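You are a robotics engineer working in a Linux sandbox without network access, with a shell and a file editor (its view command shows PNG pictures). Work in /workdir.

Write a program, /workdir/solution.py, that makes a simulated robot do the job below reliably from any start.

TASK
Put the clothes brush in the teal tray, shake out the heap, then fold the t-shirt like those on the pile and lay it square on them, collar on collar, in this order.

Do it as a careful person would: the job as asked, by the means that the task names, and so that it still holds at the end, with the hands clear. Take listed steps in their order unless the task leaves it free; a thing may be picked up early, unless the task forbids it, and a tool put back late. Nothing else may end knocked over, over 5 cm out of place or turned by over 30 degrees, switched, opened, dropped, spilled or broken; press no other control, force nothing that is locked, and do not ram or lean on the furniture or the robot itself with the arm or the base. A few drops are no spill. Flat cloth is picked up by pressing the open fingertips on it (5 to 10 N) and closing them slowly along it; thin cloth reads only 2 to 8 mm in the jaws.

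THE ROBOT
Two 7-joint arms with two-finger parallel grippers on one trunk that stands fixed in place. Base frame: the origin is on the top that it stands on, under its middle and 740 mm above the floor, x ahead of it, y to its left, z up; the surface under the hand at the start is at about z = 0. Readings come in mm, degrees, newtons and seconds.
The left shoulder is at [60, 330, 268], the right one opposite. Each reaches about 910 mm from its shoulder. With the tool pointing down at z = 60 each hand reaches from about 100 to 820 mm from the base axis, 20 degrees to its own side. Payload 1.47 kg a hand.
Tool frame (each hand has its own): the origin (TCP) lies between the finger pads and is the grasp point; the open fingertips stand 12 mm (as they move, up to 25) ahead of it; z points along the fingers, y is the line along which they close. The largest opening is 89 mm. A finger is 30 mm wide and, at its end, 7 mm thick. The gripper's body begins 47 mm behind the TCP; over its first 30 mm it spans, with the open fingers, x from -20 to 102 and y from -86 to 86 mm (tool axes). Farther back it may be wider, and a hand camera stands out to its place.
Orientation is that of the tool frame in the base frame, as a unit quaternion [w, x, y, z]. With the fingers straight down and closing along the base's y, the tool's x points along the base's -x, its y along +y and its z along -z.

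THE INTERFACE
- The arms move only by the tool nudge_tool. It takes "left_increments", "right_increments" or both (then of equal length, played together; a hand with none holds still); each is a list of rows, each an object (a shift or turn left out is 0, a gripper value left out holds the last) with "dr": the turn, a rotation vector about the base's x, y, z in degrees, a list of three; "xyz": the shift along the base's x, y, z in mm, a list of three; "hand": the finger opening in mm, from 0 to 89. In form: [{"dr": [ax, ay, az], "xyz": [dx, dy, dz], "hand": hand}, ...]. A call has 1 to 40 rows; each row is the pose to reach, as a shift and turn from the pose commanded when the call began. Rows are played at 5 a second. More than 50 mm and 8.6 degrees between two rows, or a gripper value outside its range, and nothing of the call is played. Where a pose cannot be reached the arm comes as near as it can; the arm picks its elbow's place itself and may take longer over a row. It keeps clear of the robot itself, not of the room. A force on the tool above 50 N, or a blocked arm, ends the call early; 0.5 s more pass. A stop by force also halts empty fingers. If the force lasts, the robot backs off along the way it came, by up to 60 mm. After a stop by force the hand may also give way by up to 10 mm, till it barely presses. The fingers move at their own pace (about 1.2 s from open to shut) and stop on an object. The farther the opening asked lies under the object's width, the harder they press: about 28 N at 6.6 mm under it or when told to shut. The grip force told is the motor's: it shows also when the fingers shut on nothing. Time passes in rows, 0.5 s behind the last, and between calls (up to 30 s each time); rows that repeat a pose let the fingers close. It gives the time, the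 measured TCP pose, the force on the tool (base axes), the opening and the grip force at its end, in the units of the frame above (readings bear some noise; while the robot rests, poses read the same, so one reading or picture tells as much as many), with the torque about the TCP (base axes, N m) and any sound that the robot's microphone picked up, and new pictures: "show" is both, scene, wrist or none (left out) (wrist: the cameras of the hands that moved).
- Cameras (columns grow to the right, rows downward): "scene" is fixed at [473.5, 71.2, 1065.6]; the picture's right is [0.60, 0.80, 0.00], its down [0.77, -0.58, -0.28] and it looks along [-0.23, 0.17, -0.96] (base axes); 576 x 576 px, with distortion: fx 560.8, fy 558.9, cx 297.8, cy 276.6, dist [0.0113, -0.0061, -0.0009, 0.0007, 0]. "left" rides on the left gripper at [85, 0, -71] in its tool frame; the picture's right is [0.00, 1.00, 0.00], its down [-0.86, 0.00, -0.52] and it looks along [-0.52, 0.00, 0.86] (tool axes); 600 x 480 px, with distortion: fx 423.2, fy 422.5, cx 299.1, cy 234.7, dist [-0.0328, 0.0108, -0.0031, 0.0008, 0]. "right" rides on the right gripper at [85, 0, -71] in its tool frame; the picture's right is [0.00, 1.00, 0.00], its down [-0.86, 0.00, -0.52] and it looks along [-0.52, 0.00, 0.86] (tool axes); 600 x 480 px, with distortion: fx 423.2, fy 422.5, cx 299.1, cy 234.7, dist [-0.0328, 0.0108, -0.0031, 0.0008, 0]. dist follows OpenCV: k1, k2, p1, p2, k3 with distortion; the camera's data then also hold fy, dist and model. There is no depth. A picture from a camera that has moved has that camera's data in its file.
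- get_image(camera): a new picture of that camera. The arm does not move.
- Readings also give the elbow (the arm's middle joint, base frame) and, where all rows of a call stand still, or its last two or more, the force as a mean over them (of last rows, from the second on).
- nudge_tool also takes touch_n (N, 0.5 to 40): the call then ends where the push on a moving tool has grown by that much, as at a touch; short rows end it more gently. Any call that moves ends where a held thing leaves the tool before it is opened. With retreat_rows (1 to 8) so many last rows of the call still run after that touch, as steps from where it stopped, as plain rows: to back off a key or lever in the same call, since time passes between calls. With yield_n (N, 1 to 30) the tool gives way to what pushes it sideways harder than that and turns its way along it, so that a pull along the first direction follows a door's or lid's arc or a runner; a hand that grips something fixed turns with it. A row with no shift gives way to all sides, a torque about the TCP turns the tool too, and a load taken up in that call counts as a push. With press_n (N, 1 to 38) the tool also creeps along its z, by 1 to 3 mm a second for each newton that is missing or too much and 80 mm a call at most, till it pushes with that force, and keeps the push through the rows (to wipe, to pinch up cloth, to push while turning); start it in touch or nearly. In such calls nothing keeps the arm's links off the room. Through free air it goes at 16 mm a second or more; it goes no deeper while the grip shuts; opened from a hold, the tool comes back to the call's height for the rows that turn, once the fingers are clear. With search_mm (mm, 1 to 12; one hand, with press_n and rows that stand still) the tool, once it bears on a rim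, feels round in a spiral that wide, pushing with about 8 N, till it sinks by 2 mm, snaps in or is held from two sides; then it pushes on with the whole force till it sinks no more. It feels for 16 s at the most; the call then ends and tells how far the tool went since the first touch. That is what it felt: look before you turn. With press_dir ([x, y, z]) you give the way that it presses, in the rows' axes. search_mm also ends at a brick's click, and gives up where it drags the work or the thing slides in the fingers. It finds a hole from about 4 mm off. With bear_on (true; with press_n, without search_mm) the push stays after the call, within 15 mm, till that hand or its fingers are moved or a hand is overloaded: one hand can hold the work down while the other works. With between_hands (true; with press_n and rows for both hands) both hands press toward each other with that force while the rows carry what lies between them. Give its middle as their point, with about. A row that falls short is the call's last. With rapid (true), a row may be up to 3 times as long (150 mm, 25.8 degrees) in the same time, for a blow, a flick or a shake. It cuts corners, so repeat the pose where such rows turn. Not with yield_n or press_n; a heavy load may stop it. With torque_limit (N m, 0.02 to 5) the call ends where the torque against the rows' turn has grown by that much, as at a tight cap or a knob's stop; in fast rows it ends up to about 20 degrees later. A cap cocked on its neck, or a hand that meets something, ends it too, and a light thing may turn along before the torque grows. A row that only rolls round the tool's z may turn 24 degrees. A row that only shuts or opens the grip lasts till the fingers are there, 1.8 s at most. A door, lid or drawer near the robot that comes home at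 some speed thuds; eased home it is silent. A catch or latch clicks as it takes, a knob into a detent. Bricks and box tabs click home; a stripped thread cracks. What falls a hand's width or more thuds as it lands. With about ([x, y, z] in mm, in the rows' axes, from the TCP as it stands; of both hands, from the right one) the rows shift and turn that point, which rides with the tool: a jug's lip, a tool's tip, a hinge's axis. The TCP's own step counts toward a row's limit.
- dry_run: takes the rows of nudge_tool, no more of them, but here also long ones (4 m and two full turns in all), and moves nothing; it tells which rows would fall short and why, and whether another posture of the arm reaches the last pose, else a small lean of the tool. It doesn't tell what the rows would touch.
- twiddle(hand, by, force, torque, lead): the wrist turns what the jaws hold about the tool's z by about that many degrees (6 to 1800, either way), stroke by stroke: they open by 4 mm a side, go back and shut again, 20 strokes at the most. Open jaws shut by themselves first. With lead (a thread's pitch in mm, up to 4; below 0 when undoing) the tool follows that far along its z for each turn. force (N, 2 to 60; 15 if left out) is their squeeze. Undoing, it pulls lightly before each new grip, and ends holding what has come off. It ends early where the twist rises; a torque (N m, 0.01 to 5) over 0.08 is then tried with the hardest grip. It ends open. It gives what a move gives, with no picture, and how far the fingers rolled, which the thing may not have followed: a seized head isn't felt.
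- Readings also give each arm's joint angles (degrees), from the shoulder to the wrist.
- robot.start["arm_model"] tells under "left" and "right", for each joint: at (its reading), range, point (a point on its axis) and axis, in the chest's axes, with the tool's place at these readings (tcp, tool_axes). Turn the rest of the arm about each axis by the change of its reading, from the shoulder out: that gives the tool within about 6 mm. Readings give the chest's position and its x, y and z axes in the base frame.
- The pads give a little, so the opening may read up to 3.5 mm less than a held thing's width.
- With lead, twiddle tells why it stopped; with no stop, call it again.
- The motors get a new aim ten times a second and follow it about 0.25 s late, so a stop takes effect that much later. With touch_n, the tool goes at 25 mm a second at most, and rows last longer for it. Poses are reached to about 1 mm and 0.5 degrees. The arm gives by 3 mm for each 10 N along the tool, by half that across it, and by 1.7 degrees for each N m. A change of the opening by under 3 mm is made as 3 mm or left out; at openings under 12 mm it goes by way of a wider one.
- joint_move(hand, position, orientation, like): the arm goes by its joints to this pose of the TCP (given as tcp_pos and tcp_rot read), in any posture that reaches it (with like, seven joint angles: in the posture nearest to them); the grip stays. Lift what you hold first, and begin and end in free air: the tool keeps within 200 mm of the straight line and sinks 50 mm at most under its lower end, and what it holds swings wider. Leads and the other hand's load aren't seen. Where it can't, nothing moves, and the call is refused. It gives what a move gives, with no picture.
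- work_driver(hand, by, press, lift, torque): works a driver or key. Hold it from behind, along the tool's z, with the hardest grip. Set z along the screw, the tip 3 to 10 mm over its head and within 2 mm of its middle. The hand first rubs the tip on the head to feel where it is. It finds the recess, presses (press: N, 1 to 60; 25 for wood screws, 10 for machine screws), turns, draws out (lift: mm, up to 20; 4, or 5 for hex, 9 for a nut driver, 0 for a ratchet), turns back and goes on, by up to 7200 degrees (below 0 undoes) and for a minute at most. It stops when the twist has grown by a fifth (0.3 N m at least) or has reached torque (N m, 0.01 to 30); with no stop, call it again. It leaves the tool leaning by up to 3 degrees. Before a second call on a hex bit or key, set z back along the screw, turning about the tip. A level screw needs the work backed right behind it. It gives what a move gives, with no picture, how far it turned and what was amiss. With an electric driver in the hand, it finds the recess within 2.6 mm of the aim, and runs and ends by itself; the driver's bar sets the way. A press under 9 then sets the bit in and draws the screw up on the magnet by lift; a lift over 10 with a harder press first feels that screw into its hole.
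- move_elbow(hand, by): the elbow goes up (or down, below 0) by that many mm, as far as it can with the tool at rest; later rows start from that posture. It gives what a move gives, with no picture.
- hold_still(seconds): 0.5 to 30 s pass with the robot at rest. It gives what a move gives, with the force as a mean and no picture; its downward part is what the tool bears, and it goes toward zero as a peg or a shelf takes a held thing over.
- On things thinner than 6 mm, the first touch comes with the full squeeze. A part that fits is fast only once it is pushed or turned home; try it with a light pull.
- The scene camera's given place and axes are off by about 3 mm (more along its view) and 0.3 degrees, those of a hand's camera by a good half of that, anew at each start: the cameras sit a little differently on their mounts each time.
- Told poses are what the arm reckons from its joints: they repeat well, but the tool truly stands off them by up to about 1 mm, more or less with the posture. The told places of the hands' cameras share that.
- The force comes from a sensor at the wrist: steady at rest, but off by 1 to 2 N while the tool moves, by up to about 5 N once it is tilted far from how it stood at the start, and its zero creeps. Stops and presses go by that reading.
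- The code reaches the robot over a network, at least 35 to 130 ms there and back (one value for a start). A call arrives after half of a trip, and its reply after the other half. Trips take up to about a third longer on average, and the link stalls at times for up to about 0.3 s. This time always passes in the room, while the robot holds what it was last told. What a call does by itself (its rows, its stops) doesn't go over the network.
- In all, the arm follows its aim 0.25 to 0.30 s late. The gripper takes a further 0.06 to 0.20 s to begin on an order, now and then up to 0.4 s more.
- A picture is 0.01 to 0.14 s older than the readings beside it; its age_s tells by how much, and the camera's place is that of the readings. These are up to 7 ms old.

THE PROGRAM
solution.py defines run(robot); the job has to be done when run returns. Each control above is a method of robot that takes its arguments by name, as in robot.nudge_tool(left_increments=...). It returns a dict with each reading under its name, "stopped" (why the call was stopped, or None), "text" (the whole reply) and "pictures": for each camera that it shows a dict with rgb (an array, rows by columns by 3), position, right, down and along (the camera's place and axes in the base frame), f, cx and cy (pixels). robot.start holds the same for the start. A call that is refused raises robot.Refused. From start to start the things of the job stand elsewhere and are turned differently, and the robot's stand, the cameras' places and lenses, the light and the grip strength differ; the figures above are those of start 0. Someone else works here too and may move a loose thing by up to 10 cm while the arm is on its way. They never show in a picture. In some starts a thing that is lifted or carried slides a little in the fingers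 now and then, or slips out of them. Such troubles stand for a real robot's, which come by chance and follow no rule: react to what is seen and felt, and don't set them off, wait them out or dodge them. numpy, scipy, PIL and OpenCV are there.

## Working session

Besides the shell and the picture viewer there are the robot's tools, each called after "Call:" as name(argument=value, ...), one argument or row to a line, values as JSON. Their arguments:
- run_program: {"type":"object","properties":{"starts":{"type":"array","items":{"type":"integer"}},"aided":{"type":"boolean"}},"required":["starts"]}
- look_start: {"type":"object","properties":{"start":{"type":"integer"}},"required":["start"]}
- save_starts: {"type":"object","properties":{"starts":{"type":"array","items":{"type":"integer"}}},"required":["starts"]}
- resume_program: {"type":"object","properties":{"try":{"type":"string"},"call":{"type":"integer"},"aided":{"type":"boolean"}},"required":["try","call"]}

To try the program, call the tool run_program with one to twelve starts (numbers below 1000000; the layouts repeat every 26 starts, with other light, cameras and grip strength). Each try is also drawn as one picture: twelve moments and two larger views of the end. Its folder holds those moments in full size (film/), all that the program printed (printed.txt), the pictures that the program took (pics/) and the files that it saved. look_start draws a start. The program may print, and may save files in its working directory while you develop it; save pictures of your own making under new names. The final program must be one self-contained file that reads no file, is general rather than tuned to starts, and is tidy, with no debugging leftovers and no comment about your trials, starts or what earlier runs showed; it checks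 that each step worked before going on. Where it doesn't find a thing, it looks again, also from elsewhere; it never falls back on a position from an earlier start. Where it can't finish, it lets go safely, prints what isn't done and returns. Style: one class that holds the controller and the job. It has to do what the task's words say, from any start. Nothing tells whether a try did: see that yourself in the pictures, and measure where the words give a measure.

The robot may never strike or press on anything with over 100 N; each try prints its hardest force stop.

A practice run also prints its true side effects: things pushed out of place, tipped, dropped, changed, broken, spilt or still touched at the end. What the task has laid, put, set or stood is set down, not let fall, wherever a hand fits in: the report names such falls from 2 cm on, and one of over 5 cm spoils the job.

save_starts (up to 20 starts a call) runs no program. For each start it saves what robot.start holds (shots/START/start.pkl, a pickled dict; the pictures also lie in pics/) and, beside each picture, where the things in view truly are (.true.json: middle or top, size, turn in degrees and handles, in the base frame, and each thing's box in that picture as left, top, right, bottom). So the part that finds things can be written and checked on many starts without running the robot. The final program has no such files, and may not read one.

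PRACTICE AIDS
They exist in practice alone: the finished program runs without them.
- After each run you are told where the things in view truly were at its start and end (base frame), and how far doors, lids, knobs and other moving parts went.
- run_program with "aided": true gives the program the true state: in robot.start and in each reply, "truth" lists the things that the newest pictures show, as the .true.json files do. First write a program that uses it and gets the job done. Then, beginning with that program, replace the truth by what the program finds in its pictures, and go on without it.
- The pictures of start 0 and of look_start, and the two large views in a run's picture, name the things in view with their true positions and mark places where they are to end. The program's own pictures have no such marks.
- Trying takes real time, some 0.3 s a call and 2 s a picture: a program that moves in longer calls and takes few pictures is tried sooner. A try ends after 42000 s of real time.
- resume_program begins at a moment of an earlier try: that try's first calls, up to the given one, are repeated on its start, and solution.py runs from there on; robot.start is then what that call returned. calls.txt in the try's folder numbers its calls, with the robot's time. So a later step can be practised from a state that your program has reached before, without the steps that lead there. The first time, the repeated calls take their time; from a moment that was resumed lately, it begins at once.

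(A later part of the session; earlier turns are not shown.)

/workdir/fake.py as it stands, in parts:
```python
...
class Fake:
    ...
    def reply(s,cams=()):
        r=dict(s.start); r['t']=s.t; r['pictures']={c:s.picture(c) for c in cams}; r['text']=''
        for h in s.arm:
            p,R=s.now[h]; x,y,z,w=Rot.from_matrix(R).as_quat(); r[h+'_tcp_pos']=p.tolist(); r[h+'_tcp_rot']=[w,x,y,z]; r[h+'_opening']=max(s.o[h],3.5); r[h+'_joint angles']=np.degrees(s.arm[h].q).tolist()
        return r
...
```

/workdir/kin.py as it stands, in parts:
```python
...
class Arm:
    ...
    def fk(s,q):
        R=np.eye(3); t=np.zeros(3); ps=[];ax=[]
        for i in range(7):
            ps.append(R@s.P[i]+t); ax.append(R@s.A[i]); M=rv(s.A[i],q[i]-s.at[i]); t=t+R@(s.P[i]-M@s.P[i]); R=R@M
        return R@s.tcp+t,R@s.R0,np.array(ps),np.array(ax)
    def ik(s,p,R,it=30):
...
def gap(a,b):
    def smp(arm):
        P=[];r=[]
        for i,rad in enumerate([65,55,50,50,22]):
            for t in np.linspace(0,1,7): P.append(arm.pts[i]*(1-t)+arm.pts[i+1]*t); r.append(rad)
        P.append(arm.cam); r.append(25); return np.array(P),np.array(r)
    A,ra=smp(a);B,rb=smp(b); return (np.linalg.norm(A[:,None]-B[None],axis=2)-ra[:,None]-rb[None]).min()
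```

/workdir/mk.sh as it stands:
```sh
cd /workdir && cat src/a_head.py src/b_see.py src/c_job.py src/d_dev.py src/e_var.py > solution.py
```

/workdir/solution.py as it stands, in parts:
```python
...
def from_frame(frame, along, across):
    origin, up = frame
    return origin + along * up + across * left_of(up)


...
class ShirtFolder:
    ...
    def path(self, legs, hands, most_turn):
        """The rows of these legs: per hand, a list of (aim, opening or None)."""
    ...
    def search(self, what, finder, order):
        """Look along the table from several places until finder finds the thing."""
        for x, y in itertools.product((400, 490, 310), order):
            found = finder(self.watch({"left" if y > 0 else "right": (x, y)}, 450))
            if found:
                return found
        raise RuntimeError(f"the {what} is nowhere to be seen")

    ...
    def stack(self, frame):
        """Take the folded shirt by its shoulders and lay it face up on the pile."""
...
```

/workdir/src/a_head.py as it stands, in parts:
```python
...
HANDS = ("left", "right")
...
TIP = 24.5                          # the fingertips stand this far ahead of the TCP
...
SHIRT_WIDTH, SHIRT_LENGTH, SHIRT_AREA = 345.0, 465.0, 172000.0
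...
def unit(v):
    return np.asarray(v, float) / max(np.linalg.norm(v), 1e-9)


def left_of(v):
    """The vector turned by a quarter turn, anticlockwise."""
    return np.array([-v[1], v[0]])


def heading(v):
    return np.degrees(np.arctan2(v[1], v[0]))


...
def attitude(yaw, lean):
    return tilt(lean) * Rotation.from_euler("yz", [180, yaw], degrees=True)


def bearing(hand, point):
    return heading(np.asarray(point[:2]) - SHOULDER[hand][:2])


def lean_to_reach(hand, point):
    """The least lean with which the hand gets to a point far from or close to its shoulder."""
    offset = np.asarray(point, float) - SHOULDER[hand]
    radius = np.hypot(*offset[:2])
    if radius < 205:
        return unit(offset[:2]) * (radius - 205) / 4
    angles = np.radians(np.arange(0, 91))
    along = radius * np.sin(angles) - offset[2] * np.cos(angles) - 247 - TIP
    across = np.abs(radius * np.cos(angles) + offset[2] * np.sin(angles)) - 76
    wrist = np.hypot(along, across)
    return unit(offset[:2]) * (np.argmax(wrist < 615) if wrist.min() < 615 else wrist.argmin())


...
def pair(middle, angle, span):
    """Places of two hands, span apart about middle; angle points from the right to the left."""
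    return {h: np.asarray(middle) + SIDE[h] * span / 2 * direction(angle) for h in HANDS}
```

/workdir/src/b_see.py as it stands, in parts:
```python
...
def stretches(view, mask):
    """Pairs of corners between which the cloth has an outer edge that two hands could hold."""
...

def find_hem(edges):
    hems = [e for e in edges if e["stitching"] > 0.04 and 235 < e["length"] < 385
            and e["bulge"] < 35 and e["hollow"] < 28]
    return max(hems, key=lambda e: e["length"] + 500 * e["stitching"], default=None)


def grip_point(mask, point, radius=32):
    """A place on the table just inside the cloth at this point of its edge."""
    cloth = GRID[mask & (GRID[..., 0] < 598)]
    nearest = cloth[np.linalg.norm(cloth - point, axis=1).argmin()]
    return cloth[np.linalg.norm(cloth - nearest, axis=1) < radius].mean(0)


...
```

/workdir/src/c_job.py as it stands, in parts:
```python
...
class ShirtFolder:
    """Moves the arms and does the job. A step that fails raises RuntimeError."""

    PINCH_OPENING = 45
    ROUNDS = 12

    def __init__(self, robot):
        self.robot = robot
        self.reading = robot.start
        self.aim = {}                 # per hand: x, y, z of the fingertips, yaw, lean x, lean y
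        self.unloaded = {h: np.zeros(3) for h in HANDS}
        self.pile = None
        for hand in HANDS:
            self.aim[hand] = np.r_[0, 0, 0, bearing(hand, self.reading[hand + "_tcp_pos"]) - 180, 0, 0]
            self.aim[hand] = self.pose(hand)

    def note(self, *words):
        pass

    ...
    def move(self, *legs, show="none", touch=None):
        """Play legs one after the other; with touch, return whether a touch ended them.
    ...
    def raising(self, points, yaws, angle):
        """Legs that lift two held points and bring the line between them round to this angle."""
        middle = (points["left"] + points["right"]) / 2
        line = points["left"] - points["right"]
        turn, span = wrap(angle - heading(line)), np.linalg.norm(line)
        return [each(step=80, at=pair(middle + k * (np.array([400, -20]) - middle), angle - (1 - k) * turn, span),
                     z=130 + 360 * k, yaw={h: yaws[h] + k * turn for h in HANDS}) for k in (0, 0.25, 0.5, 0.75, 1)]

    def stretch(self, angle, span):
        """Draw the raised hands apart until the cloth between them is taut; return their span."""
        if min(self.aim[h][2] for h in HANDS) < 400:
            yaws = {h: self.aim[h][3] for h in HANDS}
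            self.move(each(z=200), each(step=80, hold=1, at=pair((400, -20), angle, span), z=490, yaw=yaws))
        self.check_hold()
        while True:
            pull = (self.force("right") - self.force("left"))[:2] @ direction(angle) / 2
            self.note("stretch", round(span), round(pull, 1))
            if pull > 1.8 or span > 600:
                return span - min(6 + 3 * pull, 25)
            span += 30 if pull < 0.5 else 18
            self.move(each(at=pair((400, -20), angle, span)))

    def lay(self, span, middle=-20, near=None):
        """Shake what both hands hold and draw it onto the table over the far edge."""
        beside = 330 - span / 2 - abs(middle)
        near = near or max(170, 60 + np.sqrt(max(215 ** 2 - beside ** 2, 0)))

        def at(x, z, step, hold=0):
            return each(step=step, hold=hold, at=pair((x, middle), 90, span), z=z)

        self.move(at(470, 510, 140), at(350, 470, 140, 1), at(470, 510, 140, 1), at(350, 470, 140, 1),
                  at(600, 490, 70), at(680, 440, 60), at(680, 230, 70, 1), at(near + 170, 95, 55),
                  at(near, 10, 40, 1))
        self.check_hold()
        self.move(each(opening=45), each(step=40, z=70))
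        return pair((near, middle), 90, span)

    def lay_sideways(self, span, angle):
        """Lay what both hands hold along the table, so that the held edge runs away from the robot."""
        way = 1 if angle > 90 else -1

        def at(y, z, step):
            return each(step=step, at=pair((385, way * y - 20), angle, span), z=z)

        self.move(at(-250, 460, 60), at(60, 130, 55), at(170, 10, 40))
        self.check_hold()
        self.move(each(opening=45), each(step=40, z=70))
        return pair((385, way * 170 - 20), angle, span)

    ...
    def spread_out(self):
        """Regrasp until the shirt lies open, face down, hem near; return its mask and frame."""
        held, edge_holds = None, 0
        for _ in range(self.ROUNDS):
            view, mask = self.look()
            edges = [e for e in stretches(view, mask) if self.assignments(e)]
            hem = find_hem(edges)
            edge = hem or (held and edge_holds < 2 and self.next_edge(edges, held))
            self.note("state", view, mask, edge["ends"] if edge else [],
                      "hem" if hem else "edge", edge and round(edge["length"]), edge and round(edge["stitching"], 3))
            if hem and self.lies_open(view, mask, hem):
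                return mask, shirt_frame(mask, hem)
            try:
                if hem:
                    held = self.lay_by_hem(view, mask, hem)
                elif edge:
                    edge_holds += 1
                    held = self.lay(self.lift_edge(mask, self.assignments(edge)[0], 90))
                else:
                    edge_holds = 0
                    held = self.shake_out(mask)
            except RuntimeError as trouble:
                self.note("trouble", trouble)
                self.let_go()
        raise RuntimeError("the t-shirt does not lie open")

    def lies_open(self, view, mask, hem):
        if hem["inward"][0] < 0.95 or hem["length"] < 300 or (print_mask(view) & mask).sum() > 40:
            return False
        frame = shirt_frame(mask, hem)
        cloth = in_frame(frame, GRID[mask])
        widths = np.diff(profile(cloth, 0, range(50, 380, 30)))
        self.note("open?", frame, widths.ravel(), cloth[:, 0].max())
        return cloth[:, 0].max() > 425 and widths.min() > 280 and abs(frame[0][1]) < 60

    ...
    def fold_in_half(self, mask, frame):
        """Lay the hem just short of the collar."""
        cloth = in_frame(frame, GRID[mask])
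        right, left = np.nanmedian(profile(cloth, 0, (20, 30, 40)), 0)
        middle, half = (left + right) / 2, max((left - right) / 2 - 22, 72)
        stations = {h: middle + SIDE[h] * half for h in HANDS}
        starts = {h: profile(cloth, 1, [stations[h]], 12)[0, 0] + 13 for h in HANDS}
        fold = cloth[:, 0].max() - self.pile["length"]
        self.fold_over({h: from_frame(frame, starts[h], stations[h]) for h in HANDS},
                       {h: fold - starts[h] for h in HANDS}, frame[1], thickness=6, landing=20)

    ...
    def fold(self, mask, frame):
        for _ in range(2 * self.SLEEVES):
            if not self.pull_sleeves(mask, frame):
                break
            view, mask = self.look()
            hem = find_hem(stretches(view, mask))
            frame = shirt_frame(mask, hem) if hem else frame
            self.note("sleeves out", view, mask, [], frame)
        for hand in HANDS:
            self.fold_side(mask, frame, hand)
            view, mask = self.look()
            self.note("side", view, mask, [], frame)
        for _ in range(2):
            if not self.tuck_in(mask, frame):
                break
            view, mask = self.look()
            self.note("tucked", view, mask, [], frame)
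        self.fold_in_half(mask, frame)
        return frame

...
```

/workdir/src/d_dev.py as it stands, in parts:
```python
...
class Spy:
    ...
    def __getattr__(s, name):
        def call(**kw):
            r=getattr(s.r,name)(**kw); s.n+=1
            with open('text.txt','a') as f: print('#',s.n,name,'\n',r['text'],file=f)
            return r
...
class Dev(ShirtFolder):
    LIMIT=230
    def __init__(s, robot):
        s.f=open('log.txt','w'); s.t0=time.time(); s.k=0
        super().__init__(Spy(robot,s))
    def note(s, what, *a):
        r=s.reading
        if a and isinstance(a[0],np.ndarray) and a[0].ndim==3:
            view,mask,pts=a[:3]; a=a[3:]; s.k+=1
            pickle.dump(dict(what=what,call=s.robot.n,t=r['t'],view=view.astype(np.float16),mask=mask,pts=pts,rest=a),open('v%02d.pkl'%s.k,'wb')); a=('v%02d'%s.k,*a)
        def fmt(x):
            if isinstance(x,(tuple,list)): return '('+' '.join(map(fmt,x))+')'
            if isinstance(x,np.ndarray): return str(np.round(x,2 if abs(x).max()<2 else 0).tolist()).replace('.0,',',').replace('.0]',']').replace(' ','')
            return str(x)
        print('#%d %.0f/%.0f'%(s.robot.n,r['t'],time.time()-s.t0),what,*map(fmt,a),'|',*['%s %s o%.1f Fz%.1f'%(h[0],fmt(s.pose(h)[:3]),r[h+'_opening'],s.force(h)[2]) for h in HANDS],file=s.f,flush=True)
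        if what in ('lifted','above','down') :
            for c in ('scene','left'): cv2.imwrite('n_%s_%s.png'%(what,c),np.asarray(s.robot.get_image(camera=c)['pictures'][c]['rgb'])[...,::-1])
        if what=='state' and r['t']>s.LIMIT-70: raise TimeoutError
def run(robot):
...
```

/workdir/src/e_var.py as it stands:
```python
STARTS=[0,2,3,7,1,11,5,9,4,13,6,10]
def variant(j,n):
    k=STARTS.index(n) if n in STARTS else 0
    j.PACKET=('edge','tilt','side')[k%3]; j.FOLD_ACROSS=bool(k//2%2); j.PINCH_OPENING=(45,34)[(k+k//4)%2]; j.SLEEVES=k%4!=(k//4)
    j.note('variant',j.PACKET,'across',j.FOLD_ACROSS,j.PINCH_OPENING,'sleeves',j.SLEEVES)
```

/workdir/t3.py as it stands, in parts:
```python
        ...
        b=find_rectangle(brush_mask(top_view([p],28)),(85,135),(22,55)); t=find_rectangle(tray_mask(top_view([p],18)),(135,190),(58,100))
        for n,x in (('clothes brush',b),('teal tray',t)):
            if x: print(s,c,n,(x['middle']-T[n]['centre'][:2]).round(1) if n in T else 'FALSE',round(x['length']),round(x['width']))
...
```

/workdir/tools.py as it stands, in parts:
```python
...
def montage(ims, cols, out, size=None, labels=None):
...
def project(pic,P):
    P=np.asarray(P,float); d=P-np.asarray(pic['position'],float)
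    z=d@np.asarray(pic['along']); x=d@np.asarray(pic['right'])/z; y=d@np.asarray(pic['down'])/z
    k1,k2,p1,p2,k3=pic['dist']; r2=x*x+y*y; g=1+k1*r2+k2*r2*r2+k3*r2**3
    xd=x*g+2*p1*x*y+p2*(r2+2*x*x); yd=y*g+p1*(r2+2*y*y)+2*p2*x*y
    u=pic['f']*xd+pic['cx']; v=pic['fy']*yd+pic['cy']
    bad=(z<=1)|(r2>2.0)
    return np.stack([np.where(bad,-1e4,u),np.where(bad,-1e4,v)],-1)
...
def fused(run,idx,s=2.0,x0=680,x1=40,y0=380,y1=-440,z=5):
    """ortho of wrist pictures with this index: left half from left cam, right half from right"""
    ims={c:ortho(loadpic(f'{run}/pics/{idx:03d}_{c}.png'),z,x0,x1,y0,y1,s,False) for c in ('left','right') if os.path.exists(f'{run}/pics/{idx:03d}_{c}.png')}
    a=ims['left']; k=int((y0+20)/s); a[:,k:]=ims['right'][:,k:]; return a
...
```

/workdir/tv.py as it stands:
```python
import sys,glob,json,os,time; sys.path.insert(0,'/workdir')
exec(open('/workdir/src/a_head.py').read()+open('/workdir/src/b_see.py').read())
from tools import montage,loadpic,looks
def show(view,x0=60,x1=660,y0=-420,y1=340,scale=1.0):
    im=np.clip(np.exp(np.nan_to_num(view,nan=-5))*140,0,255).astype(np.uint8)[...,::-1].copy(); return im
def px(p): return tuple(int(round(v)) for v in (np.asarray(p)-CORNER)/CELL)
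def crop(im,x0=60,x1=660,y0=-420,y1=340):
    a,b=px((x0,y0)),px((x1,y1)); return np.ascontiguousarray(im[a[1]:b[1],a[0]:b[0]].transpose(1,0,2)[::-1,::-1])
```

```bash
cd /workdir && cat > mock.py <<'E'
"""kinematic robot + crude single-sheet cloth + drawn pictures (development only)"""
import numpy as np, cv2, json, pickle
from scipy.spatial import Delaunay
from scipy.spatial.transform import Rotation as Rot
from fake import Fake
from tools import project
HALF=[(0,-18),(35,-12),(60,0),(165,-50),(280,-124),(225,-222),(172,-205),(172,-465)]
POLY=np.array(HALF+[(-x,y) for x,y in HALF[::-1][:-1]],np.float32)
def inside(P,m=0): return np.array([cv2.pointPolygonTest(POLY,(float(a),float(b)),True)>m for a,b in P])
b=[]
for p,q in zip(POLY,np.roll(POLY,-1,0)):
    n=max(1,round(np.linalg.norm(q-p)/22)); b+=[p+(q-p)*i/n for i in range(n)]
g=np.array([(x+(11 if j%2 else 0),y) for j,y in enumerate(np.arange(-465+19,0,19.)) for x in np.arange(-286,290,22.)])
UV=np.vstack([b,g[inside(g,10)]]); D=Delaunay(UV); TRI=D.simplices[inside(UV[D.simplices].mean(1),1)]
ED=np.unique(np.sort(np.vstack([TRI[:,[0,1]],TRI[:,[1,2]],TRI[:,[0,2]]]),1),axis=0); L0=np.linalg.norm(UV[ED[:,0]]-UV[ED[:,1]],axis=1)
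groups=[];left=list(range(len(ED)))
while left:
    used=set();grp=[];rest=[]
    for e in left:
        if ED[e,0] in used or ED[e,1] in used: rest.append(e)
        else: grp.append(e); used|=set(ED[e])
    groups.append((ED[grp,0],ED[grp,1],L0[grp])); left=rest
dd=np.linalg.norm(UV[:,None]-UV[None],axis=2); BI,BJ=np.where(np.triu((dd>34)&(dd<48))); BL=dd[BI,BJ]
from scipy.sparse.csgraph import shortest_path
vis=np.where(dd<70,dd,0); GEO=shortest_path(vis)
F=np.stack(np.meshgrid(np.arange(-280,280,1.3),np.arange(-465,0,1.3)),-1).reshape(-1,2); F=F[inside(F)]; si=D.find_simplex(F); F=F[si>=0]; si=si[si>=0]
BC=np.einsum('nij,nj->ni',D.transform[si,:2],F-D.transform[si,2]); BC=np.c_[BC,1-BC.sum(1)]; FV=D.simplices[si]
COL=np.tile([150.,85,48],(len(F),1)); COL[abs(F[:,1]+449)<2]*=0.85
PR=(np.hypot(F[:,0],F[:,1]+215)<35)|((abs(F[:,0])<6)&(F[:,1]>-200)&(F[:,1]<-120)); COL[abs(np.hypot(F[:,0],F[:,1]-5)-65)<3]*=0.7
e1=UV[FV[:,1]]-UV[FV[:,0]]; e2=UV[FV[:,2]]-UV[FV[:,0]]; SG=np.sign(e1[:,0]*e2[:,1]-e1[:,1]*e2[:,0])
def box(c,yaw,w,l,z):
    R=Rot.from_euler('z',yaw,degrees=True).as_matrix(); return np.array([[a*w/2,b*l/2,0] for a,b in ((1,1),(1,-1),(-1,-1),(-1,1))])@R.T+[c[0],c[1],z]
class Mock(Fake):
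    def __init__(s,n,seed=0,flat=None):
        super().__init__(n); s.T={t['name']:dict(t) for t in s.start['truth'] if 'centre' in t}; del s.start['truth']; rng=s.rng=np.random.default_rng(seed)
        s.T.setdefault('teal tray',dict(centre=[420,640,10],yaw=80)); s.T.setdefault('clothes brush',dict(centre=[480,260,10],yaw=80)); s.T.setdefault('folded orange t-shirt',dict(centre=[400,450,10],yaw=92))
        P=np.c_[UV+[0,232],np.zeros(len(UV))]
        if flat is None:
            P=Rot.random(random_state=seed).apply(P); P[:,2]-=P[:,2].min()-5; P[:,:2]*=0.45; P+=[430,10,0]
        else: P=np.c_[P[:,1]+362,P[:,0],P[:,2]]
        s.P=P; s.V=np.zeros_like(P); s.air=np.zeros(len(P)); s.held={}; s.og={h:89. for h in s.arm}; s.brush=False; s.clock=0; s.sleep=0; s.film=[]
        for i in range(12): s.step(.2)
    def tip(s,h): p,R=s.now[h]; return p+24.5*R[:,2]
    def floor(s,P):
        t=s.T['folded orange t-shirt']; on=(abs(P[:,0]-t['centre'][0])<135)&(abs(P[:,1]-t['centre'][1])<115)&(P[:,2]>30)
        return np.where(on,50,np.where((P[:,0]<602)&(P[:,2]>-15),0,-700))
    def step(s,dt):
        s.clock+=dt
        for h in s.arm:
            t=s.tip(h); was=s.og[h]; s.og[h]+=np.clip(s.o[h]-s.og[h],-74*dt,74*dt); b=s.T['clothes brush']
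            if h=='left' and s.og[h]<34 and np.linalg.norm(t[:2]-b['centre'][:2])<15 and t[2]<30: s.brush=True
            if h=='left' and s.og[h]>36: s.brush=False
            if h=='left' and s.brush: b['centre']=[t[0],t[1],t[2]]; y=s.now[h][1][:,1]; b['yaw']=np.degrees(np.arctan2(y[1],y[0]))
            if s.og[h]<1 and was>=1:
                i=np.flatnonzero((np.linalg.norm(s.P[:,:2]-t[:2],axis=1)<19)&(abs(s.P[:,2]-t[2])<25))
                if len(i): s.held[h]=[i,t.copy(),(s.P[i]-t)*[1,1,0]]
            if s.og[h]>10: s.held.pop(h,None)
        if not s.held and s.sleep>6: return
        s.sleep=0 if s.held else s.sleep+1; n=int(dt/.008); P=s.P; w=np.ones(len(P))
        for h,(i,_,_) in s.held.items(): w[i]=0
        for k in range(n):
            O=P.copy(); s.V[:,2]-=9810*.008; P+=s.V*.008*.95; fl=s.floor(O)
            for h,(i,t0,off) in s.held.items():
                P[i]=t0+(s.tip(h)-t0)*(k+1)/n+off; off*=0.97
                d=P-P[i[0]]; r=np.linalg.norm(d,axis=1); lim=GEO[i].max(0)*1.03+12; far=(r>lim)&(w>0); P[far]-=d[far]*(1-lim[far]/r[far])[:,None]
            d=P[BJ]-P[BI]; l=np.linalg.norm(d,axis=1)+1e-6; c=d*(0.006*np.minimum(l-BL,0)/l)[:,None]
            for a in range(3): P[:,a]+=w*(np.bincount(BI,c[:,a],len(P))-np.bincount(BJ,c[:,a],len(P)))
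            for it in range(2):
                for a,b,l0 in groups:
                    d=P[b]-P[a]; l=np.sqrt((d*d).sum(1))+1e-6; c=d*((l-l0)/l/np.maximum(w[a]+w[b],1e-6))[:,None]; P[a]+=c*w[a,None]; P[b]-=c*w[b,None]
                pen=np.maximum(fl-P[:,2],0)*w; P[:,2]+=pen; m=P[:,:2]-O[:,:2]; P[:,:2]-=m*np.minimum(1,0.9*pen/(np.linalg.norm(m,axis=1)+1e-9))[:,None]
                out=(P[:,2]<-15)&(P[:,0]<603); P[out,0]=603
            s.V=(P-O)/.008; up=P[:,2]>np.maximum(fl,0)+9; s.air[up]=s.clock+k*.008
        for h in s.held: s.held[h][1]=s.tip(h)
    def picture(s,c):
        pic=dict(s.start['pictures'][c])
        if c!='scene':
            p,R=s.now[c]; pic.update(position=(p+R@[85,0,-71]).tolist(),right=R[:,1].tolist(),down=(R@[-.8566,0,-.516]).tolist(),along=(R@[-.516,0,.8566]).tolist())
        H,W=pic['rgb'].shape[:2]; u,v=np.meshgrid(np.arange(W),np.arange(H)); ray=np.array(pic['along'])+((u-pic['cx'])/pic['f'])[...,None]*pic['right']+((v-pic['cy'])/pic['fy'])[...,None]*pic['down']; pic['dist']=[0]*5
        o=np.array(pic['position'])
        def hit(z): return o[:2]+ray[...,:2]*((z-o[2])/np.minimum(ray[...,2:],-1e-3))
        G=hit(0); im=np.where((G[...,0]<602)[...,None],[96.,100,95],[70.,52,44]); im[(abs(G[...,0]-390)<180)&(abs(G[...,1]-35)<200)]=(35,60,45)
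        for n,w,l,z,col in (('teal tray',75,160,18,(25,70,76)),('folded orange t-shirt',215,244,45,(140,85,48)),('clothes brush',34,110,28,(125,105,75))):
            t=s.T[n]; d=hit(z+(s.tip('left')[2]-13 if n[0]=='c' and s.brush else 0))-t['centre'][:2]; a=np.radians(t['yaw']); im[(abs(d@[np.cos(a),np.sin(a)])<w/2)&(abs(d@[-np.sin(a),np.cos(a)])<l/2)]=col
        X=(s.P[FV]*BC[...,None]).sum(1); N=np.cross(s.P[FV[:,1]]-s.P[FV[:,0]],s.P[FV[:,2]]-s.P[FV[:,0]])*SG[:,None]; front=((o-X)*N).sum(1)>0
        col=np.where((PR&front)[:,None],[58.,42,50],COL)*(0.75+0.25*abs(N[:,2:])/(np.linalg.norm(N,axis=1)[:,None]+1e-9))*np.where(front,1,.93)[:,None]
        order=np.argsort(np.maximum(X[:,2]-9,0)+(s.air[FV]*BC).sum(1)*1e-2); order=order[(X[order,2]>-15)|(X[order,0]>604)]; X[:,2]+=3; uv=project(pic,X[order]); ok=(uv[:,0]>1)&(uv[:,0]<W-2)&(uv[:,1]>1)&(uv[:,1]<H-2); uv=uv[ok].astype(int); col=col[order][ok]
        off=np.array([(0,0),(0,1),(1,0),(1,1)]); U=(uv[:,None]+off).reshape(-1,2); im[U[:,1],U[:,0]]=np.repeat(col,4,0)
        pic['rgb']=im.astype(np.uint8); return pic
    def reply(s,cams=()):
        r=super().reply(cams); pull=0
        if len(s.held)==2:
            d=s.tip('left')-s.tip('right'); pull=max(0,np.linalg.norm(d)-GEO[np.ix_(s.held['left'][0],s.held['right'][0])].min()+5)*0.1*d/np.linalg.norm(d)
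        for h in s.arm:
            t=s.tip(h); n=(np.linalg.norm(s.P[:,:2]-t[:2],axis=1)<30).sum(); th=min(12,1+n*.45)
            r[h+'_force']=(np.array([0,0,3.3*max(0,th-t[2]-1)*(t[2]<15 and t[1]<230)])+pull*(-1 if h=='left' else 1)).tolist(); r[h+'_opening']=4. if h in s.held else 34. if h=='left' and s.brush else s.og[h]
        return r
E
cat > tm.py <<'E'
import sys,os,runpy,glob,pickle; sys.path.insert(0,'/workdir')
from mock import Mock
import numpy as np
n=int(sys.argv[1]); d=f'/workdir/tmp/mock_start{n}'; os.makedirs(d,exist_ok=True); os.chdir(d); os.system('rm -f v*.pkl text.txt')
f=Mock(n,int(sys.argv[2]),flat=(1 if len(sys.argv)>3 else None))
runpy.run_path('/workdir/solution.py')['run'](f); print('robot time',f.t)
E
cat > sv.py <<'E'
"""python3 sv.py OUT cols scale filter dirs... : montage of the saved views"""
from tv import *
import pickle,re
out,cols,scale,flt=sys.argv[1],int(sys.argv[2]),float(sys.argv[3]),sys.argv[4]; ims=[];lab=[]
for d in sys.argv[5:]:
    for f in sorted(glob.glob(d+'/v*.pkl')):
        v=pickle.load(open(f,'rb'))
        if not re.search(flt,v['what']): continue
        im=show(v['view'].astype(np.float32))
        for p in v['pts']: cv2.circle(im,px(p),5,(255,255,0),1)
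        fr=[r for r in v['rest'] if isinstance(r,tuple)]
        if fr:
            if v['what']=='final': P=[from_frame(fr[0],a*122,b*107) for a,b in ((1,1),(1,-1),(-1,-1),(-1,1))]
            else: P=[from_frame(fr[0],a,b*107) for a,b in ((465,1),(465,-1),(0,-1),(0,1))]
            for a,b in zip(P,P[1:]+P[:1]):
                for k in np.linspace(0,1,25): 
                    q=px(a+(b-a)*k)
                    if 0<=q[0]<im.shape[1]: im[q[1],q[0]]=(255,255,255)
        im=crop(im,y0=60,y1=818) if v['what']=='final' else crop(im,y0=-400,y1=330)
        ims.append(cv2.resize(im,None,fx=scale,fy=scale,interpolation=cv2.INTER_AREA if scale<1 else cv2.INTER_CUBIC)); lab.append('%s %s %s'%(d.split('start')[-1],f[-6:-4],v['what'][:6]))
montage(ims,cols,out,labels=lab); print(len(ims))
E
(time python3 tm.py 0 1) 2>&1 | tail -30; cut -c1-170 tmp/mock_start0/log.txt | tail -70
```

```text
  call 32 arm gap -15
  call 53 row 28 left SHORT [150. 143.  35.] 4 0 [ 60. -29.   8. 181.   9.  27. 149.]
  call 53 row 28 right SHORT [ 150. -143.   35.] 4 0 [ 60. -29.   8. 181.   9.  28. -31.]
robot time 170.7405405405395

real	0m18.095s
user	0m17.760s
sys	0m0.468s
#0 0/0 variant edge across False 45 sleeves False | l [365,547,313] o88.7 Fz0.0 r [389,44,291] o88.7 Fz0.0
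#15 29/1 state v01 edge None None | l [370,260,490] o89.0 Fz0.0 r [370,-300,490] o89.0 Fz0.0
#16 32/1 pressed | l [370,260,490] o89.0 Fz0.0 r [309,-4,0] o45.0 Fz36.3
#17 35/2 pinched | l [370,260,490] o89.0 Fz0.0 r [309,-4,110] o4.0 Fz0.0
#18 41/3 tail v02 | l [370,210,395] o89.0 Fz0.0 r [390,-320,190] o4.0 Fz0.0
#19 45/3 pressed | l [406,84,0] o45.0 Fz14.7 r [390,-320,190] o4.0 Fz0.0
#20 47/3 pinched | l [406,84,110] o4.0 Fz0.0 r [390,-320,190] o4.0 Fz0.0
#21 54/5 tail v03 | l [390,280,190] o4.0 Fz0.0 r [370,-250,395] o89.0 Fz0.0
#22 58/5 pressed | l [390,280,190] o4.0 Fz0.0 r [382,-157,0] o45.0 Fz32.7
#23 61/5 pinched | l [390,280,190] o4.0 Fz0.0 r [382,-157,110] o4.0 Fz0.0
#24 63/6 stretch 444 0.0 | l [400,202,490] o4.0 Fz0.0 r [400,-242,490] o4.0 Fz0.0
#25 63/6 stretch 474 0.4 | l [400,217,490] o4.0 Fz-0.0 r [400,-257,490] o4.0 Fz0.0
#26 64/6 stretch 504 3.4 | l [400,232,490] o4.0 Fz-0.0 r [400,-272,490] o4.0 Fz0.0
#29 76/7 state v04 hem 311 0.095 | l [370,260,490] o89.0 Fz0.0 r [370,-300,490] o89.0 Fz0.0
#29 76/7 hem known False face up False 1 | l [370,260,490] o89.0 Fz0.0 r [370,-300,490] o89.0 Fz0.0
#30 79/7 pressed | l [291,203,-0] o45.0 Fz13.4 r [521,34,0] o45.0 Fz10.3
#31 84/8 pinched | l [257,-20,490] o4.0 Fz0.0 r [543,-20,490] o4.0 Fz-0.0
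#31 84/8 stretch 285 3.2 | l [257,-20,490] o4.0 Fz0.0 r [543,-20,490] o4.0 Fz-0.0
#34 93/9 state v05 hem 294 0.146 | l [370,260,490] o89.0 Fz0.0 r [370,-300,490] o89.0 Fz0.0
#34 93/9 hem known True face up True 2 | l [370,260,490] o89.0 Fz0.0 r [370,-300,490] o89.0 Fz0.0
#35 95/9 pressed | l [254,111,-0] o45.0 Fz20.8 r [522,124,0] o45.0 Fz8.9
#36 100/9 pinched | l [400,114,490] o4.0 Fz0.0 r [400,-154,490] o4.0 Fz-0.0
#36 100/9 stretch 268 1.5 | l [400,114,490] o4.0 Fz0.0 r [400,-154,490] o4.0 Fz-0.0
#37 101/10 stretch 286 3.3 | l [400,123,490] o4.0 Fz0.0 r [400,-163,490] o4.0 Fz-0.0
#40 113/11 state v06 hem 311 0.152 | l [370,260,490] o89.0 Fz0.0 r [370,-300,490] o89.0 Fz0.0
#40 113/11 open? ([159,5] [1,0.02]) [314,318,326,330,338,340,342,374,390,404,416] 419.61830980167673 | l [370,260,490] o89.0 Fz0.0 r [370,-300,490] o89.0 Fz0.0
#40 113/11 hem known True face up False 1 | l [370,260,490] o89.0 Fz0.0 r [370,-300,490] o89.0 Fz0.0
#41 116/11 pressed | l [185,144,-0] o45.0 Fz20.8 r [172,-140,0] o45.0 Fz8.8
#42 121/11 pinched | l [400,122,490] o4.0 Fz0.0 r [400,-162,490] o4.0 Fz-0.0
#42 121/11 stretch 284 2.6 | l [400,122,490] o4.0 Fz0.0 r [400,-162,490] o4.0 Fz-0.0
#45 133/13 state v07 edge 390 0.0 | l [370,260,490] o89.0 Fz0.0 r [370,-300,490] o89.0 Fz0.0
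#46 135/13 pressed | l [171,-116,0] o45.0 Fz13.3 r [532,-167,0] o45.0 Fz16.3
#47 140/13 pinched | l [400,162,490] o4.0 Fz-0.0 r [400,-202,490] o4.0 Fz0.0
#47 140/13 stretch 365 3.0 | l [400,162,490] o4.0 Fz-0.0 r [400,-202,490] o4.0 Fz0.0
#50 152/15 state v08 hem 322 0.135 | l [370,260,490] o89.0 Fz0.0 r [370,-300,490] o89.0 Fz0.0
#50 152/15 hem known True face up False 2 | l [370,260,490] o89.0 Fz0.0 r [370,-300,490] o89.0 Fz0.0
#51 155/15 pressed | l [541,209,0] o45.0 Fz8.9 r [248,151,0] o45.0 Fz11.8
#52 159/15 pinched | l [400,129,490] o4.0 Fz-0.0 r [400,-169,490] o4.0 Fz0.0
#52 159/15 stretch 298 1.8 | l [400,129,490] o4.0 Fz-0.0 r [400,-169,490] o4.0 Fz0.0
#55 171/17 state v09 hem 336 0.066 | l [371,257,492] o89.0 Fz0.0 r [371,-297,492] o89.0 Fz0.0
timeout
```

```bash
cd /workdir && python3 sv.py tmp/m.png 5 0.8 . tmp/mock_start0
```

```text
9
```

View /workdir/tmp/m.png

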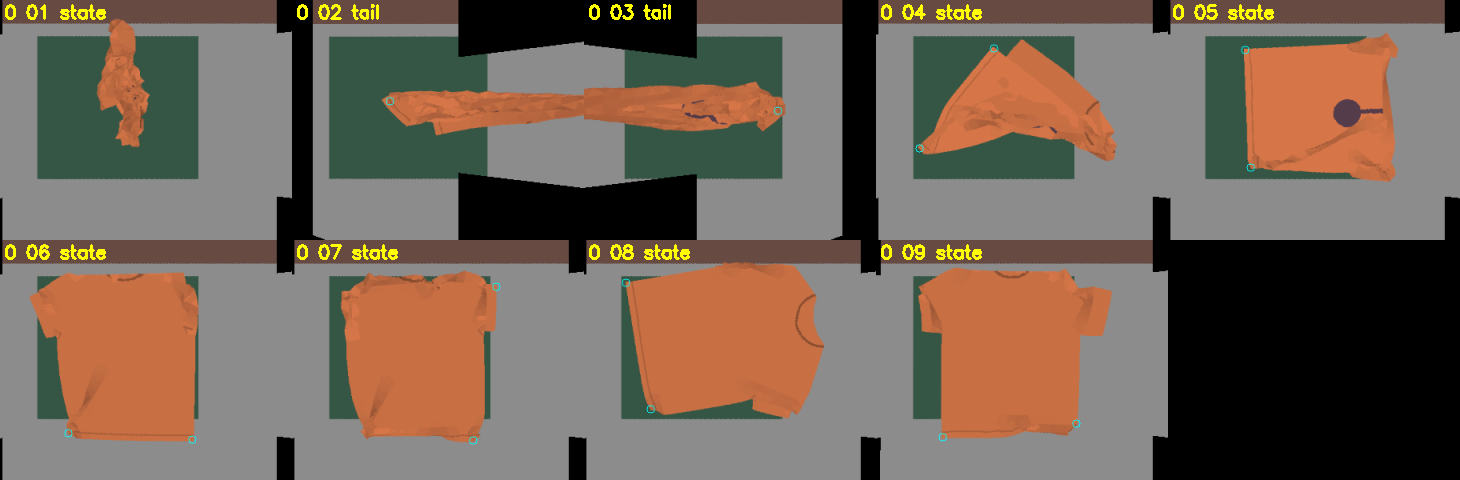

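```bash
cd /workdir && cat > t4.py <<'E'
from tv import *
import pickle
from kin import Arm,gap
st=pickle.load(open('shots/0/start.pkl','rb'))
def G(P,z):
    A={}
    for h in HANDS:
        a=Arm(st['arm_model'][h]); p=np.r_[P[h],z]; R=attitude(bearing(h,p)-180,lean_to_reach(h,p)); 
        x0=a.fk(a.q)[0]; R0=Rotation.from_matrix(a.fk(a.q)[1]); y0=bearing(h,x0)-180
        a.q[6]=0; a.ik(p-R.apply([0,0,TIP]),R.as_matrix(),60); a.ik(p-R.apply([0,0,TIP]),R.as_matrix(),60); A[h]=a
    return gap(A['left'],A['right'])
for z in (0,460):
  for cx in (385,):
    print('z',z,'cx',cx,'rows angle, cols y',list(range(-250,251,50)))
    for ang in (135,150,165,180,190,200):
        print(ang,[round(G(pair((cx,y),ang,300),z)) for y in range(-250,251,50)])
E
python3 t4.py
```

```text
z 0 cx 385 rows angle, cols y [-250, -200, -150, -100, -50, 0, 50, 100, 150, 200, 250]
135 [130, 146, 144, 142, 141, 140, 141, 145, 152, 165, 181]
150 [95, 130, 158, 157, 153, 149, 145, 142, 140, 143, 151]
165 [60, 93, 129, 149, 156, 162, 164, 157, 150, 141, 128]
180 [30, 59, 91, 123, 137, 142, 146, 149, 151, 149, 128]
190 [15, 39, 68, 98, 120, 124, 126, 126, 124, 121, 112]
200 [8, 25, 49, 75, 97, 101, 103, 102, 97, 90, 80]
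z 460 cx 385 rows angle, cols y [-250, -200, -150, -100, -50, 0, 50, 100, 150, 200, 250]
135 [83, 104, 127, 142, 141, 140, 140, 144, 155, 172, 194]
150 [28, 50, 70, 90, 113, 134, 135, 131, 132, 140, 155]
165 [-24, -7, 16, 45, 65, 88, 105, 119, 117, 113, 113]
180 [-49, -42, -25, -3, 18, 36, 54, 70, 77, 80, 77]
190 [-43, -45, -42, -29, -7, 5, 25, 33, 41, 47, 47]
200 [-61, -50, -39, -37, -25, -17, -6, 0, 8, 7, 5]
```

```bash
cd /workdir && python3 - <<'E'
s=open('src/a_head.py').read()
s=s.replace('''    if radius < 205:
        return unit(offset[:2]) * (radius - 205) / 4''','''    if radius < 220:
        return unit(offset[:2]) * (radius - 220) / 4.7''')
s=s.rstrip()+'''


def airing_place(angle):
    """Where two hands hold the shirt up: toward the nearer hand's side, to keep the arms apart."""
    return np.array([400, -20 - 80 * np.cos(np.radians(angle))])


'''
open('src/a_head.py','w').write(s)
s=open('src/c_job.py').read()
s=s.replace("np.array([400, -20]) - middle","airing_place(angle) - middle").replace("pair((400, -20), angle, span)","pair(airing_place(angle), angle, span)")
s=s.replace("way = 1 if angle > 90 else -1","way = -1 if angle > 90 else 1").replace("way * y - 20), angle","way * y), angle").replace("at(-250, 460, 60), at(60, 130, 55), at(170, 10, 40)","at(-235, 460, 60), at(70, 130, 55), at(185, 10, 40)").replace("(385, way * 170 - 20)","(385, way * 185)")
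s=s.replace('''        held, edge_holds = None, 0
''','''        held, edge_holds, by_hem = None, 0, False
''')
s=s.replace('''            hem = find_hem(edges)
            edge = hem or''','''            hem = find_hem(edges, held if by_hem else None)
            by_hem = bool(hem)
            edge = hem or''')
s=s.replace('''        return cloth[:, 0].max() > 425 and widths.min() > 280 and abs(frame[0][1]) < 60''','''        self.tries += 1
        return cloth[:, 0].max() > 445 - 35 * self.tries and widths.min() > 300 - 25 * self.tries and abs(frame[0][1]) < 60''')
s=s.replace("        self.pile = None\n","        self.pile = None\n        self.tries = 0\n").replace('hem["length"] < 300 or','hem["length"] < 280 or')
s=s.replace("hem = find_hem(stretches(view, mask))","hem = find_hem(stretches(view, mask), pair(frame[0], heading(left_of(frame[1])), SHIRT_WIDTH))")
open('src/c_job.py','w').write(s)
s=open('src/b_see.py').read()
a=s.index('def find_hem'); b=s.index('def grip_point')
s=s[:a]+'''def find_hem(edges, expected=None):
    """The edge that is the hem; less proof is asked of one whose ends lie where expected."""
    def proof(edge):
        there = expected and all(min(np.linalg.norm(end - p) for p in expected.values()) < 60
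                                 for end in edge["ends"])
        return edge["stitching"] + (0.035 if there and edge["length"] > 280 else 0)

    hems = [e for e in edges if proof(e) > 0.04 and 235 < e["length"] < 385
            and e["bulge"] < 35 and e["hollow"] < 28]
    return max(hems, key=lambda e: e["length"] + 500 * proof(e), default=None)


'''+s[b:]
open('src/b_see.py','w').write(s)
E
sh mk.sh; (python3 tm.py 2 1 flat & python3 tm.py 3 2 ; wait) 2>&1 | tail -30; cut -c1-150 tmp/mock_start2/log.txt | tail -40; python3 sv.py tmp/m.png 6 0.8 'state|sle|side|tuck|pack|final' tmp/mock_start2 tmp/mock_start3
```

```text
Not done: the brush is not in the tray
robot time 79.60000000000036
robot time 181.13243243243096
#0 0/0 variant tilt across False 34 sleeves True | l [355,533,337] o88.9 Fz0.0 r [385,75,321] o88.9 Fz0.0
#8 17/2 trouble the brush has moved | l [510,261,150] o70.0 Fz0.0 r [400,-300,450] o89.0 Fz0.0
#14 29/3 trouble the brush has moved | l [510,261,150] o70.0 Fz0.0 r [400,-300,450] o89.0 Fz0.0
#20 41/4 trouble the brush has moved | l [510,261,150] o70.0 Fz0.0 r [400,-300,450] o89.0 Fz0.0
#26 53/5 trouble the brush has moved | l [510,261,150] o70.0 Fz0.0 r [400,-300,450] o89.0 Fz0.0
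#32 65/6 trouble the brush has moved | l [510,261,150] o70.0 Fz0.0 r [400,-300,450] o89.0 Fz0.0
#38 76/7 trouble the brush has moved | l [510,261,150] o70.0 Fz0.0 r [400,-300,450] o89.0 Fz0.0
#38 76/7 trouble the brush is not in the tray | l [510,261,150] o70.0 Fz0.0 r [400,-300,450] o89.0 Fz0.0
6
```

```bash
cd /workdir && sed -i "s/else: P=np.c_\[P\[:,1\]+362,P\[:,0\],P\[:,2\]\]/else: P=np.c_[P[:,1]+362,P[:,0],P[:,2]]; s.T['clothes brush']=dict(s.T['teal tray'])/" mock.py && (python3 tm.py 2 1 flat & python3 tm.py 3 2 flat; wait; python3 tm.py 0 1 flat & python3 tm.py 7 3; wait) 2>&1 | tail -30; cut -c1-150 tmp/mock_start2/log.txt | tail -40; python3 sv.py tmp/m.png 6 0.8 'state|sle|side|tuck|pack|final' tmp/mock_start2 tmp/mock_start3 tmp/mock_start0 tmp/mock_start7
```

```text
robot time 73.14054054054088
robot time 71.74054054054088
robot time 73.74054054054089
robot time 162.5243243243237
#0 0/0 variant tilt across False 34 sleeves True | l [355,533,337] o88.9 Fz0.0 r [385,75,321] o88.9 Fz0.0
#4 10/1 state v01 hem 342 0.14 | l [370,260,490] o89.0 Fz0.0 r [370,-300,490] o89.0 Fz0.0
#4 10/1 open? ([130,-1] [1,0]) [344,344,344,344,344,344,344,476,508,542,542] 462.31171472707086 | l [370,260,490] o89.0 Fz0.0 r [370,-300,490] o89.0 F
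#6 15/1 pressed | l [144,161,0] o34.0 Fz8.8 r [465,264,-4] o34.0 Fz0.0
#7 19/1 pinched | l [144,59,10] o4.0 Fz-0.0 r [467,-21,10] o4.0 Fz0.0
#9 24/2 side v02 ([130,-1] [1,0]) | l [370,260,490] o89.0 Fz0.0 r [370,-300,490] o89.0 Fz0.0
#10 28/2 pressed | l [467,-262,0] o34.0 Fz7.4 r [170,-163,-0] o34.0 Fz8.9
#11 33/3 pinched | l [465,23,10] o4.0 Fz1.2 r [169,-59,10] o4.0 Fz0.0
#13 38/3 side v03 ([130,-1] [1,0]) | l [370,260,490] o89.0 Fz0.0 r [370,-300,490] o89.0 Fz0.0
#14 40/3 pressed | l [141,86,3] o34.0 Fz9.5 r [139,-90,3] o34.0 Fz12.4
#15 46/4 pinched | l [518,88,20] o4.0 Fz0.0 r [522,-88,20] o4.0 Fz-0.0
#18 52/4 packet v04 ([130,-1] [1,0]) | l [370,260,490] o89.0 Fz0.0 r [370,-300,490] o89.0 Fz0.0
#20 55/4 pressed | l [567,86,2] o50.0 Fz8.2 r [567,-79,2] o50.0 Fz5.3
#21 59/5 pinched | l [373,86,259] o4.0 Fz-0.0 r [373,-80,259] o4.0 Fz0.0
#21 59/5 lifted | l [373,86,259] o4.0 Fz-0.0 r [373,-80,259] o4.0 Fz0.0
#24 63/6 above | l [529,509,273] o4.0 Fz-0.0 r [525,343,273] o4.0 Fz0.0
#27 67/7 down | l [326,513,68] o4.0 Fz-0.0 r [322,348,68] o4.0 Fz0.0
#32 73/8 final v05 ([395,429] [1,-0.02]) | l [400,545,450] o89.0 Fz0.0 r [370,-100,350] o89.0 Fz0.0
20
```

View /workdir/tmp/m.png

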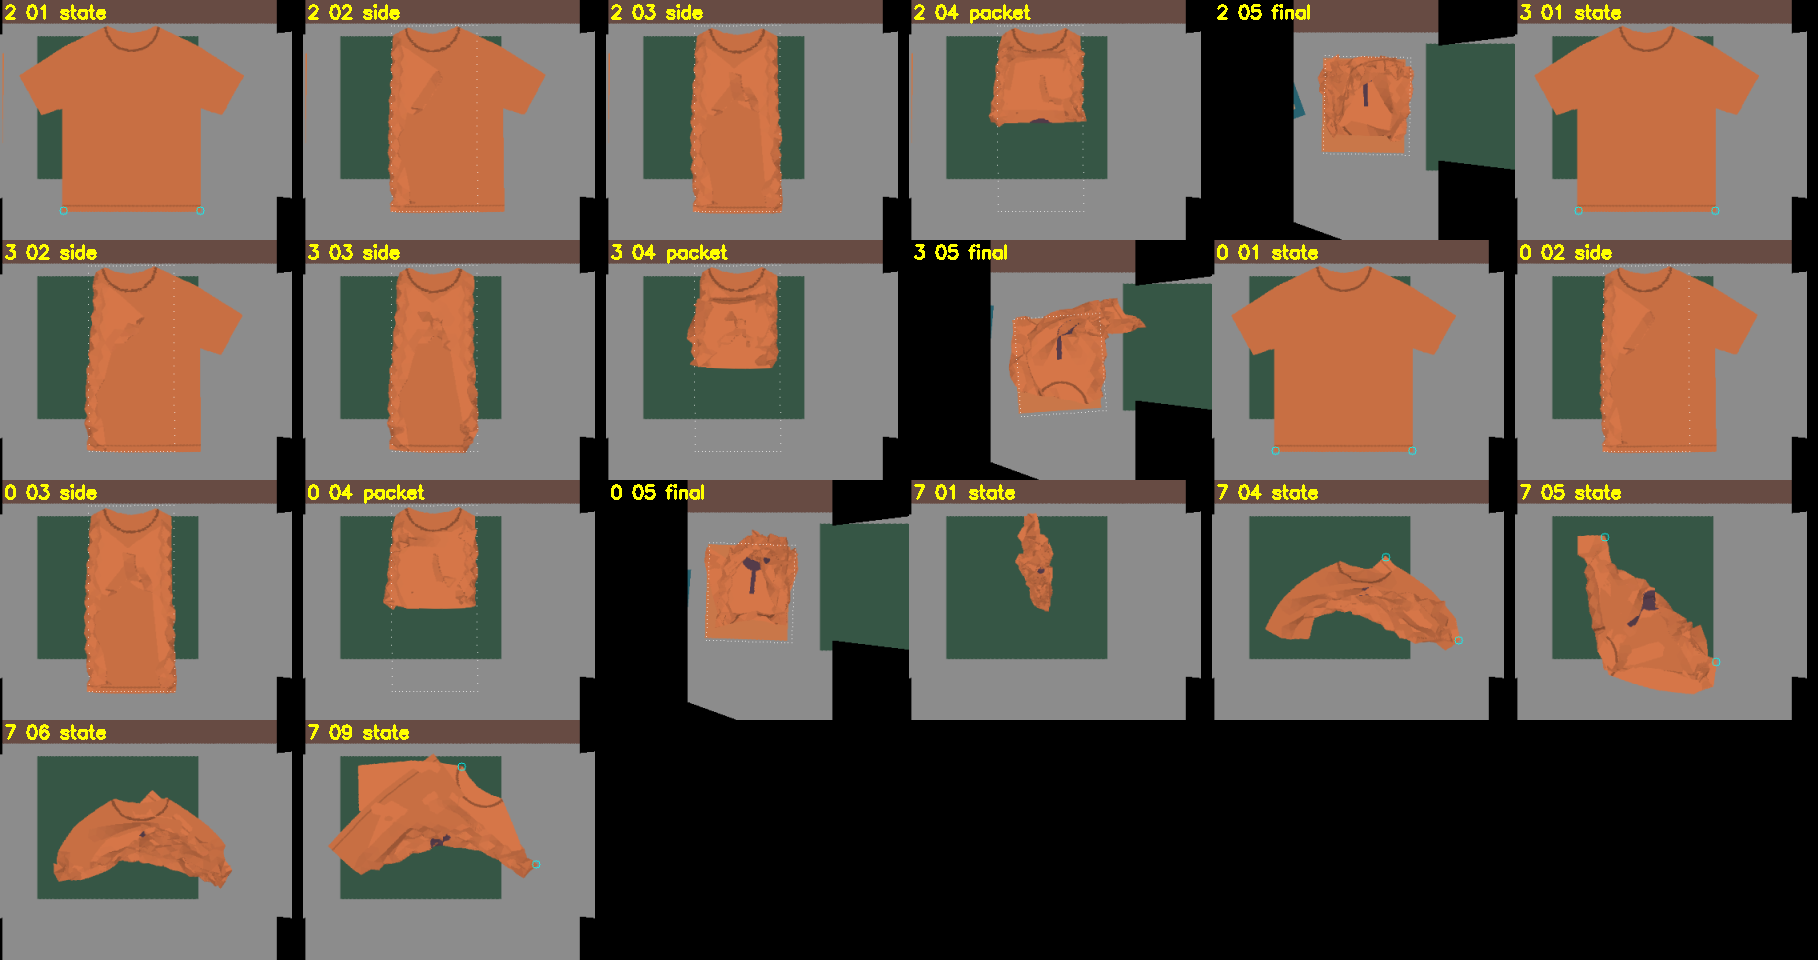

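```bash
cd /workdir && python3 - <<'E'
s=open('src/c_job.py').read()
s=s.replace('fold = cloth[:, 0].max() - self.pile["length"]\n','fold = cloth[:, 0].max() - self.pile["length"] + 9\n')
s=s.replace('''        self.move(at(470, 510, 140), at(350, 470, 140, 1), at(470, 510, 140, 1), at(350, 470, 140, 1),
                  at(600, 490, 70), at(680, 440, 60), at(680, 230, 70, 1), at(near + 170, 95, 55),
                  at(near, 10, 40, 1))
''','''        if self.OVER_EDGE:
            way = [at(680, 440, 60), at(680, 230, 70, 1), at(near + 170, 95, 55)]
        else:
            depth = 320 if span > 450 else 450
            way = [at(630, 490, 60, 1), at(630, depth, 50), at(near + 110, 80, 55)]
        self.move(at(470, 510, 140), at(350, 470, 140, 1), at(470, 510, 140, 1), at(350, 470, 140, 1),
                  at(600, 490, 70), *way, at(near, 10, 40, 1))
''').replace("    ROUNDS = 12\n","    ROUNDS = 12\n    OVER_EDGE = True\n")
open('src/c_job.py','w').write(s)
s=open('src/d_dev.py').read()
s=s.replace('''            r=getattr(s.r,name)(**kw); s.n+=1
''','''            if s.dev.film and kw.get('show')=='none': kw['show']='wrist'
            r=getattr(s.r,name)(**kw); s.n+=1
            if s.dev.film and name=='nudge_tool':
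                for c,p in r['pictures'].items(): cv2.imwrite('f%03d_%s.jpg'%(s.n,c[0]),np.asarray(p['rgb'])[...,::-1])
''').replace("    LIMIT=230\n","    LIMIT=235; film=False\n    def fold(s,*a): s.film=True; return super().fold(*a)\n").replace("if what=='state' and r['t']>s.LIMIT-70: raise TimeoutError","if what=='state' and r['t']>s.LIMIT-50 or what=='hem' and r['t']>s.LIMIT-70 or what=='state' and 'edge' in a and r['t']>s.LIMIT-85: raise TimeoutError")
open('src/d_dev.py','w').write(s)
E
cat > src/e_var.py <<'E'
STARTS=[0,2,3,7,1,11,5,9,4,13,6,10]
def variant(j,n):
    k=STARTS.index(n) if n in STARTS else 0
    j.PACKET=('edge','tilt','side')[k%3]; j.FOLD_ACROSS=bool(k//2%2); j.PINCH_OPENING=(45,36)[(k+k//4)%2]; j.SLEEVES=k not in (4,9,10); j.OVER_EDGE=k not in (1,6,8,11)
    j.note('variant',j.PACKET,'across',j.FOLD_ACROSS,j.PINCH_OPENING,'sleeves',j.SLEEVES,'edge',j.OVER_EDGE)
E
sh mk.sh; (python3 tm.py 2 1 & python3 tm.py 3 2; wait; python3 tm.py 5 4 & python3 tm.py 9 5;wait) 2>&1 | tail; tail -qn2 tmp/mock_start{2,3,5,9}/log.txt | cut -c1-120; grep -h trouble tmp/mock_start{2,3,5,9}/log.txt | cut -c1-150
```

```text
robot time 169.3405405405396
robot time 181.13243243243096
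robot time 178.93243243243106
robot time 258.29729729729246
#59 169/17 state v09 edge 336 -0.0 | l [370,260,490] o89.0 Fz0.0 r [370,-300,490] o89.0 Fz0.0
timeout
#62 181/19 hem known False face up False 1 | l [370,260,490] o89.0 Fz0.0 r [370,-300,490] o89.0 Fz0.0
timeout
#59 179/21 state v10 edge 298 -0.0 | l [370,260,490] o89.0 Fz0.0 r [370,-300,490] o89.0 Fz0.0
timeout
#90 252/29 down | l [318,529,68] o4.0 Fz-0.0 r [330,357,68] o4.0 Fz0.0
#95 258/30 final v15 ([372,446] [1,0.07]) | l [400,545,450] o89.0 Fz0.0 r [370,-100,350] o89.0 Fz0.0
```

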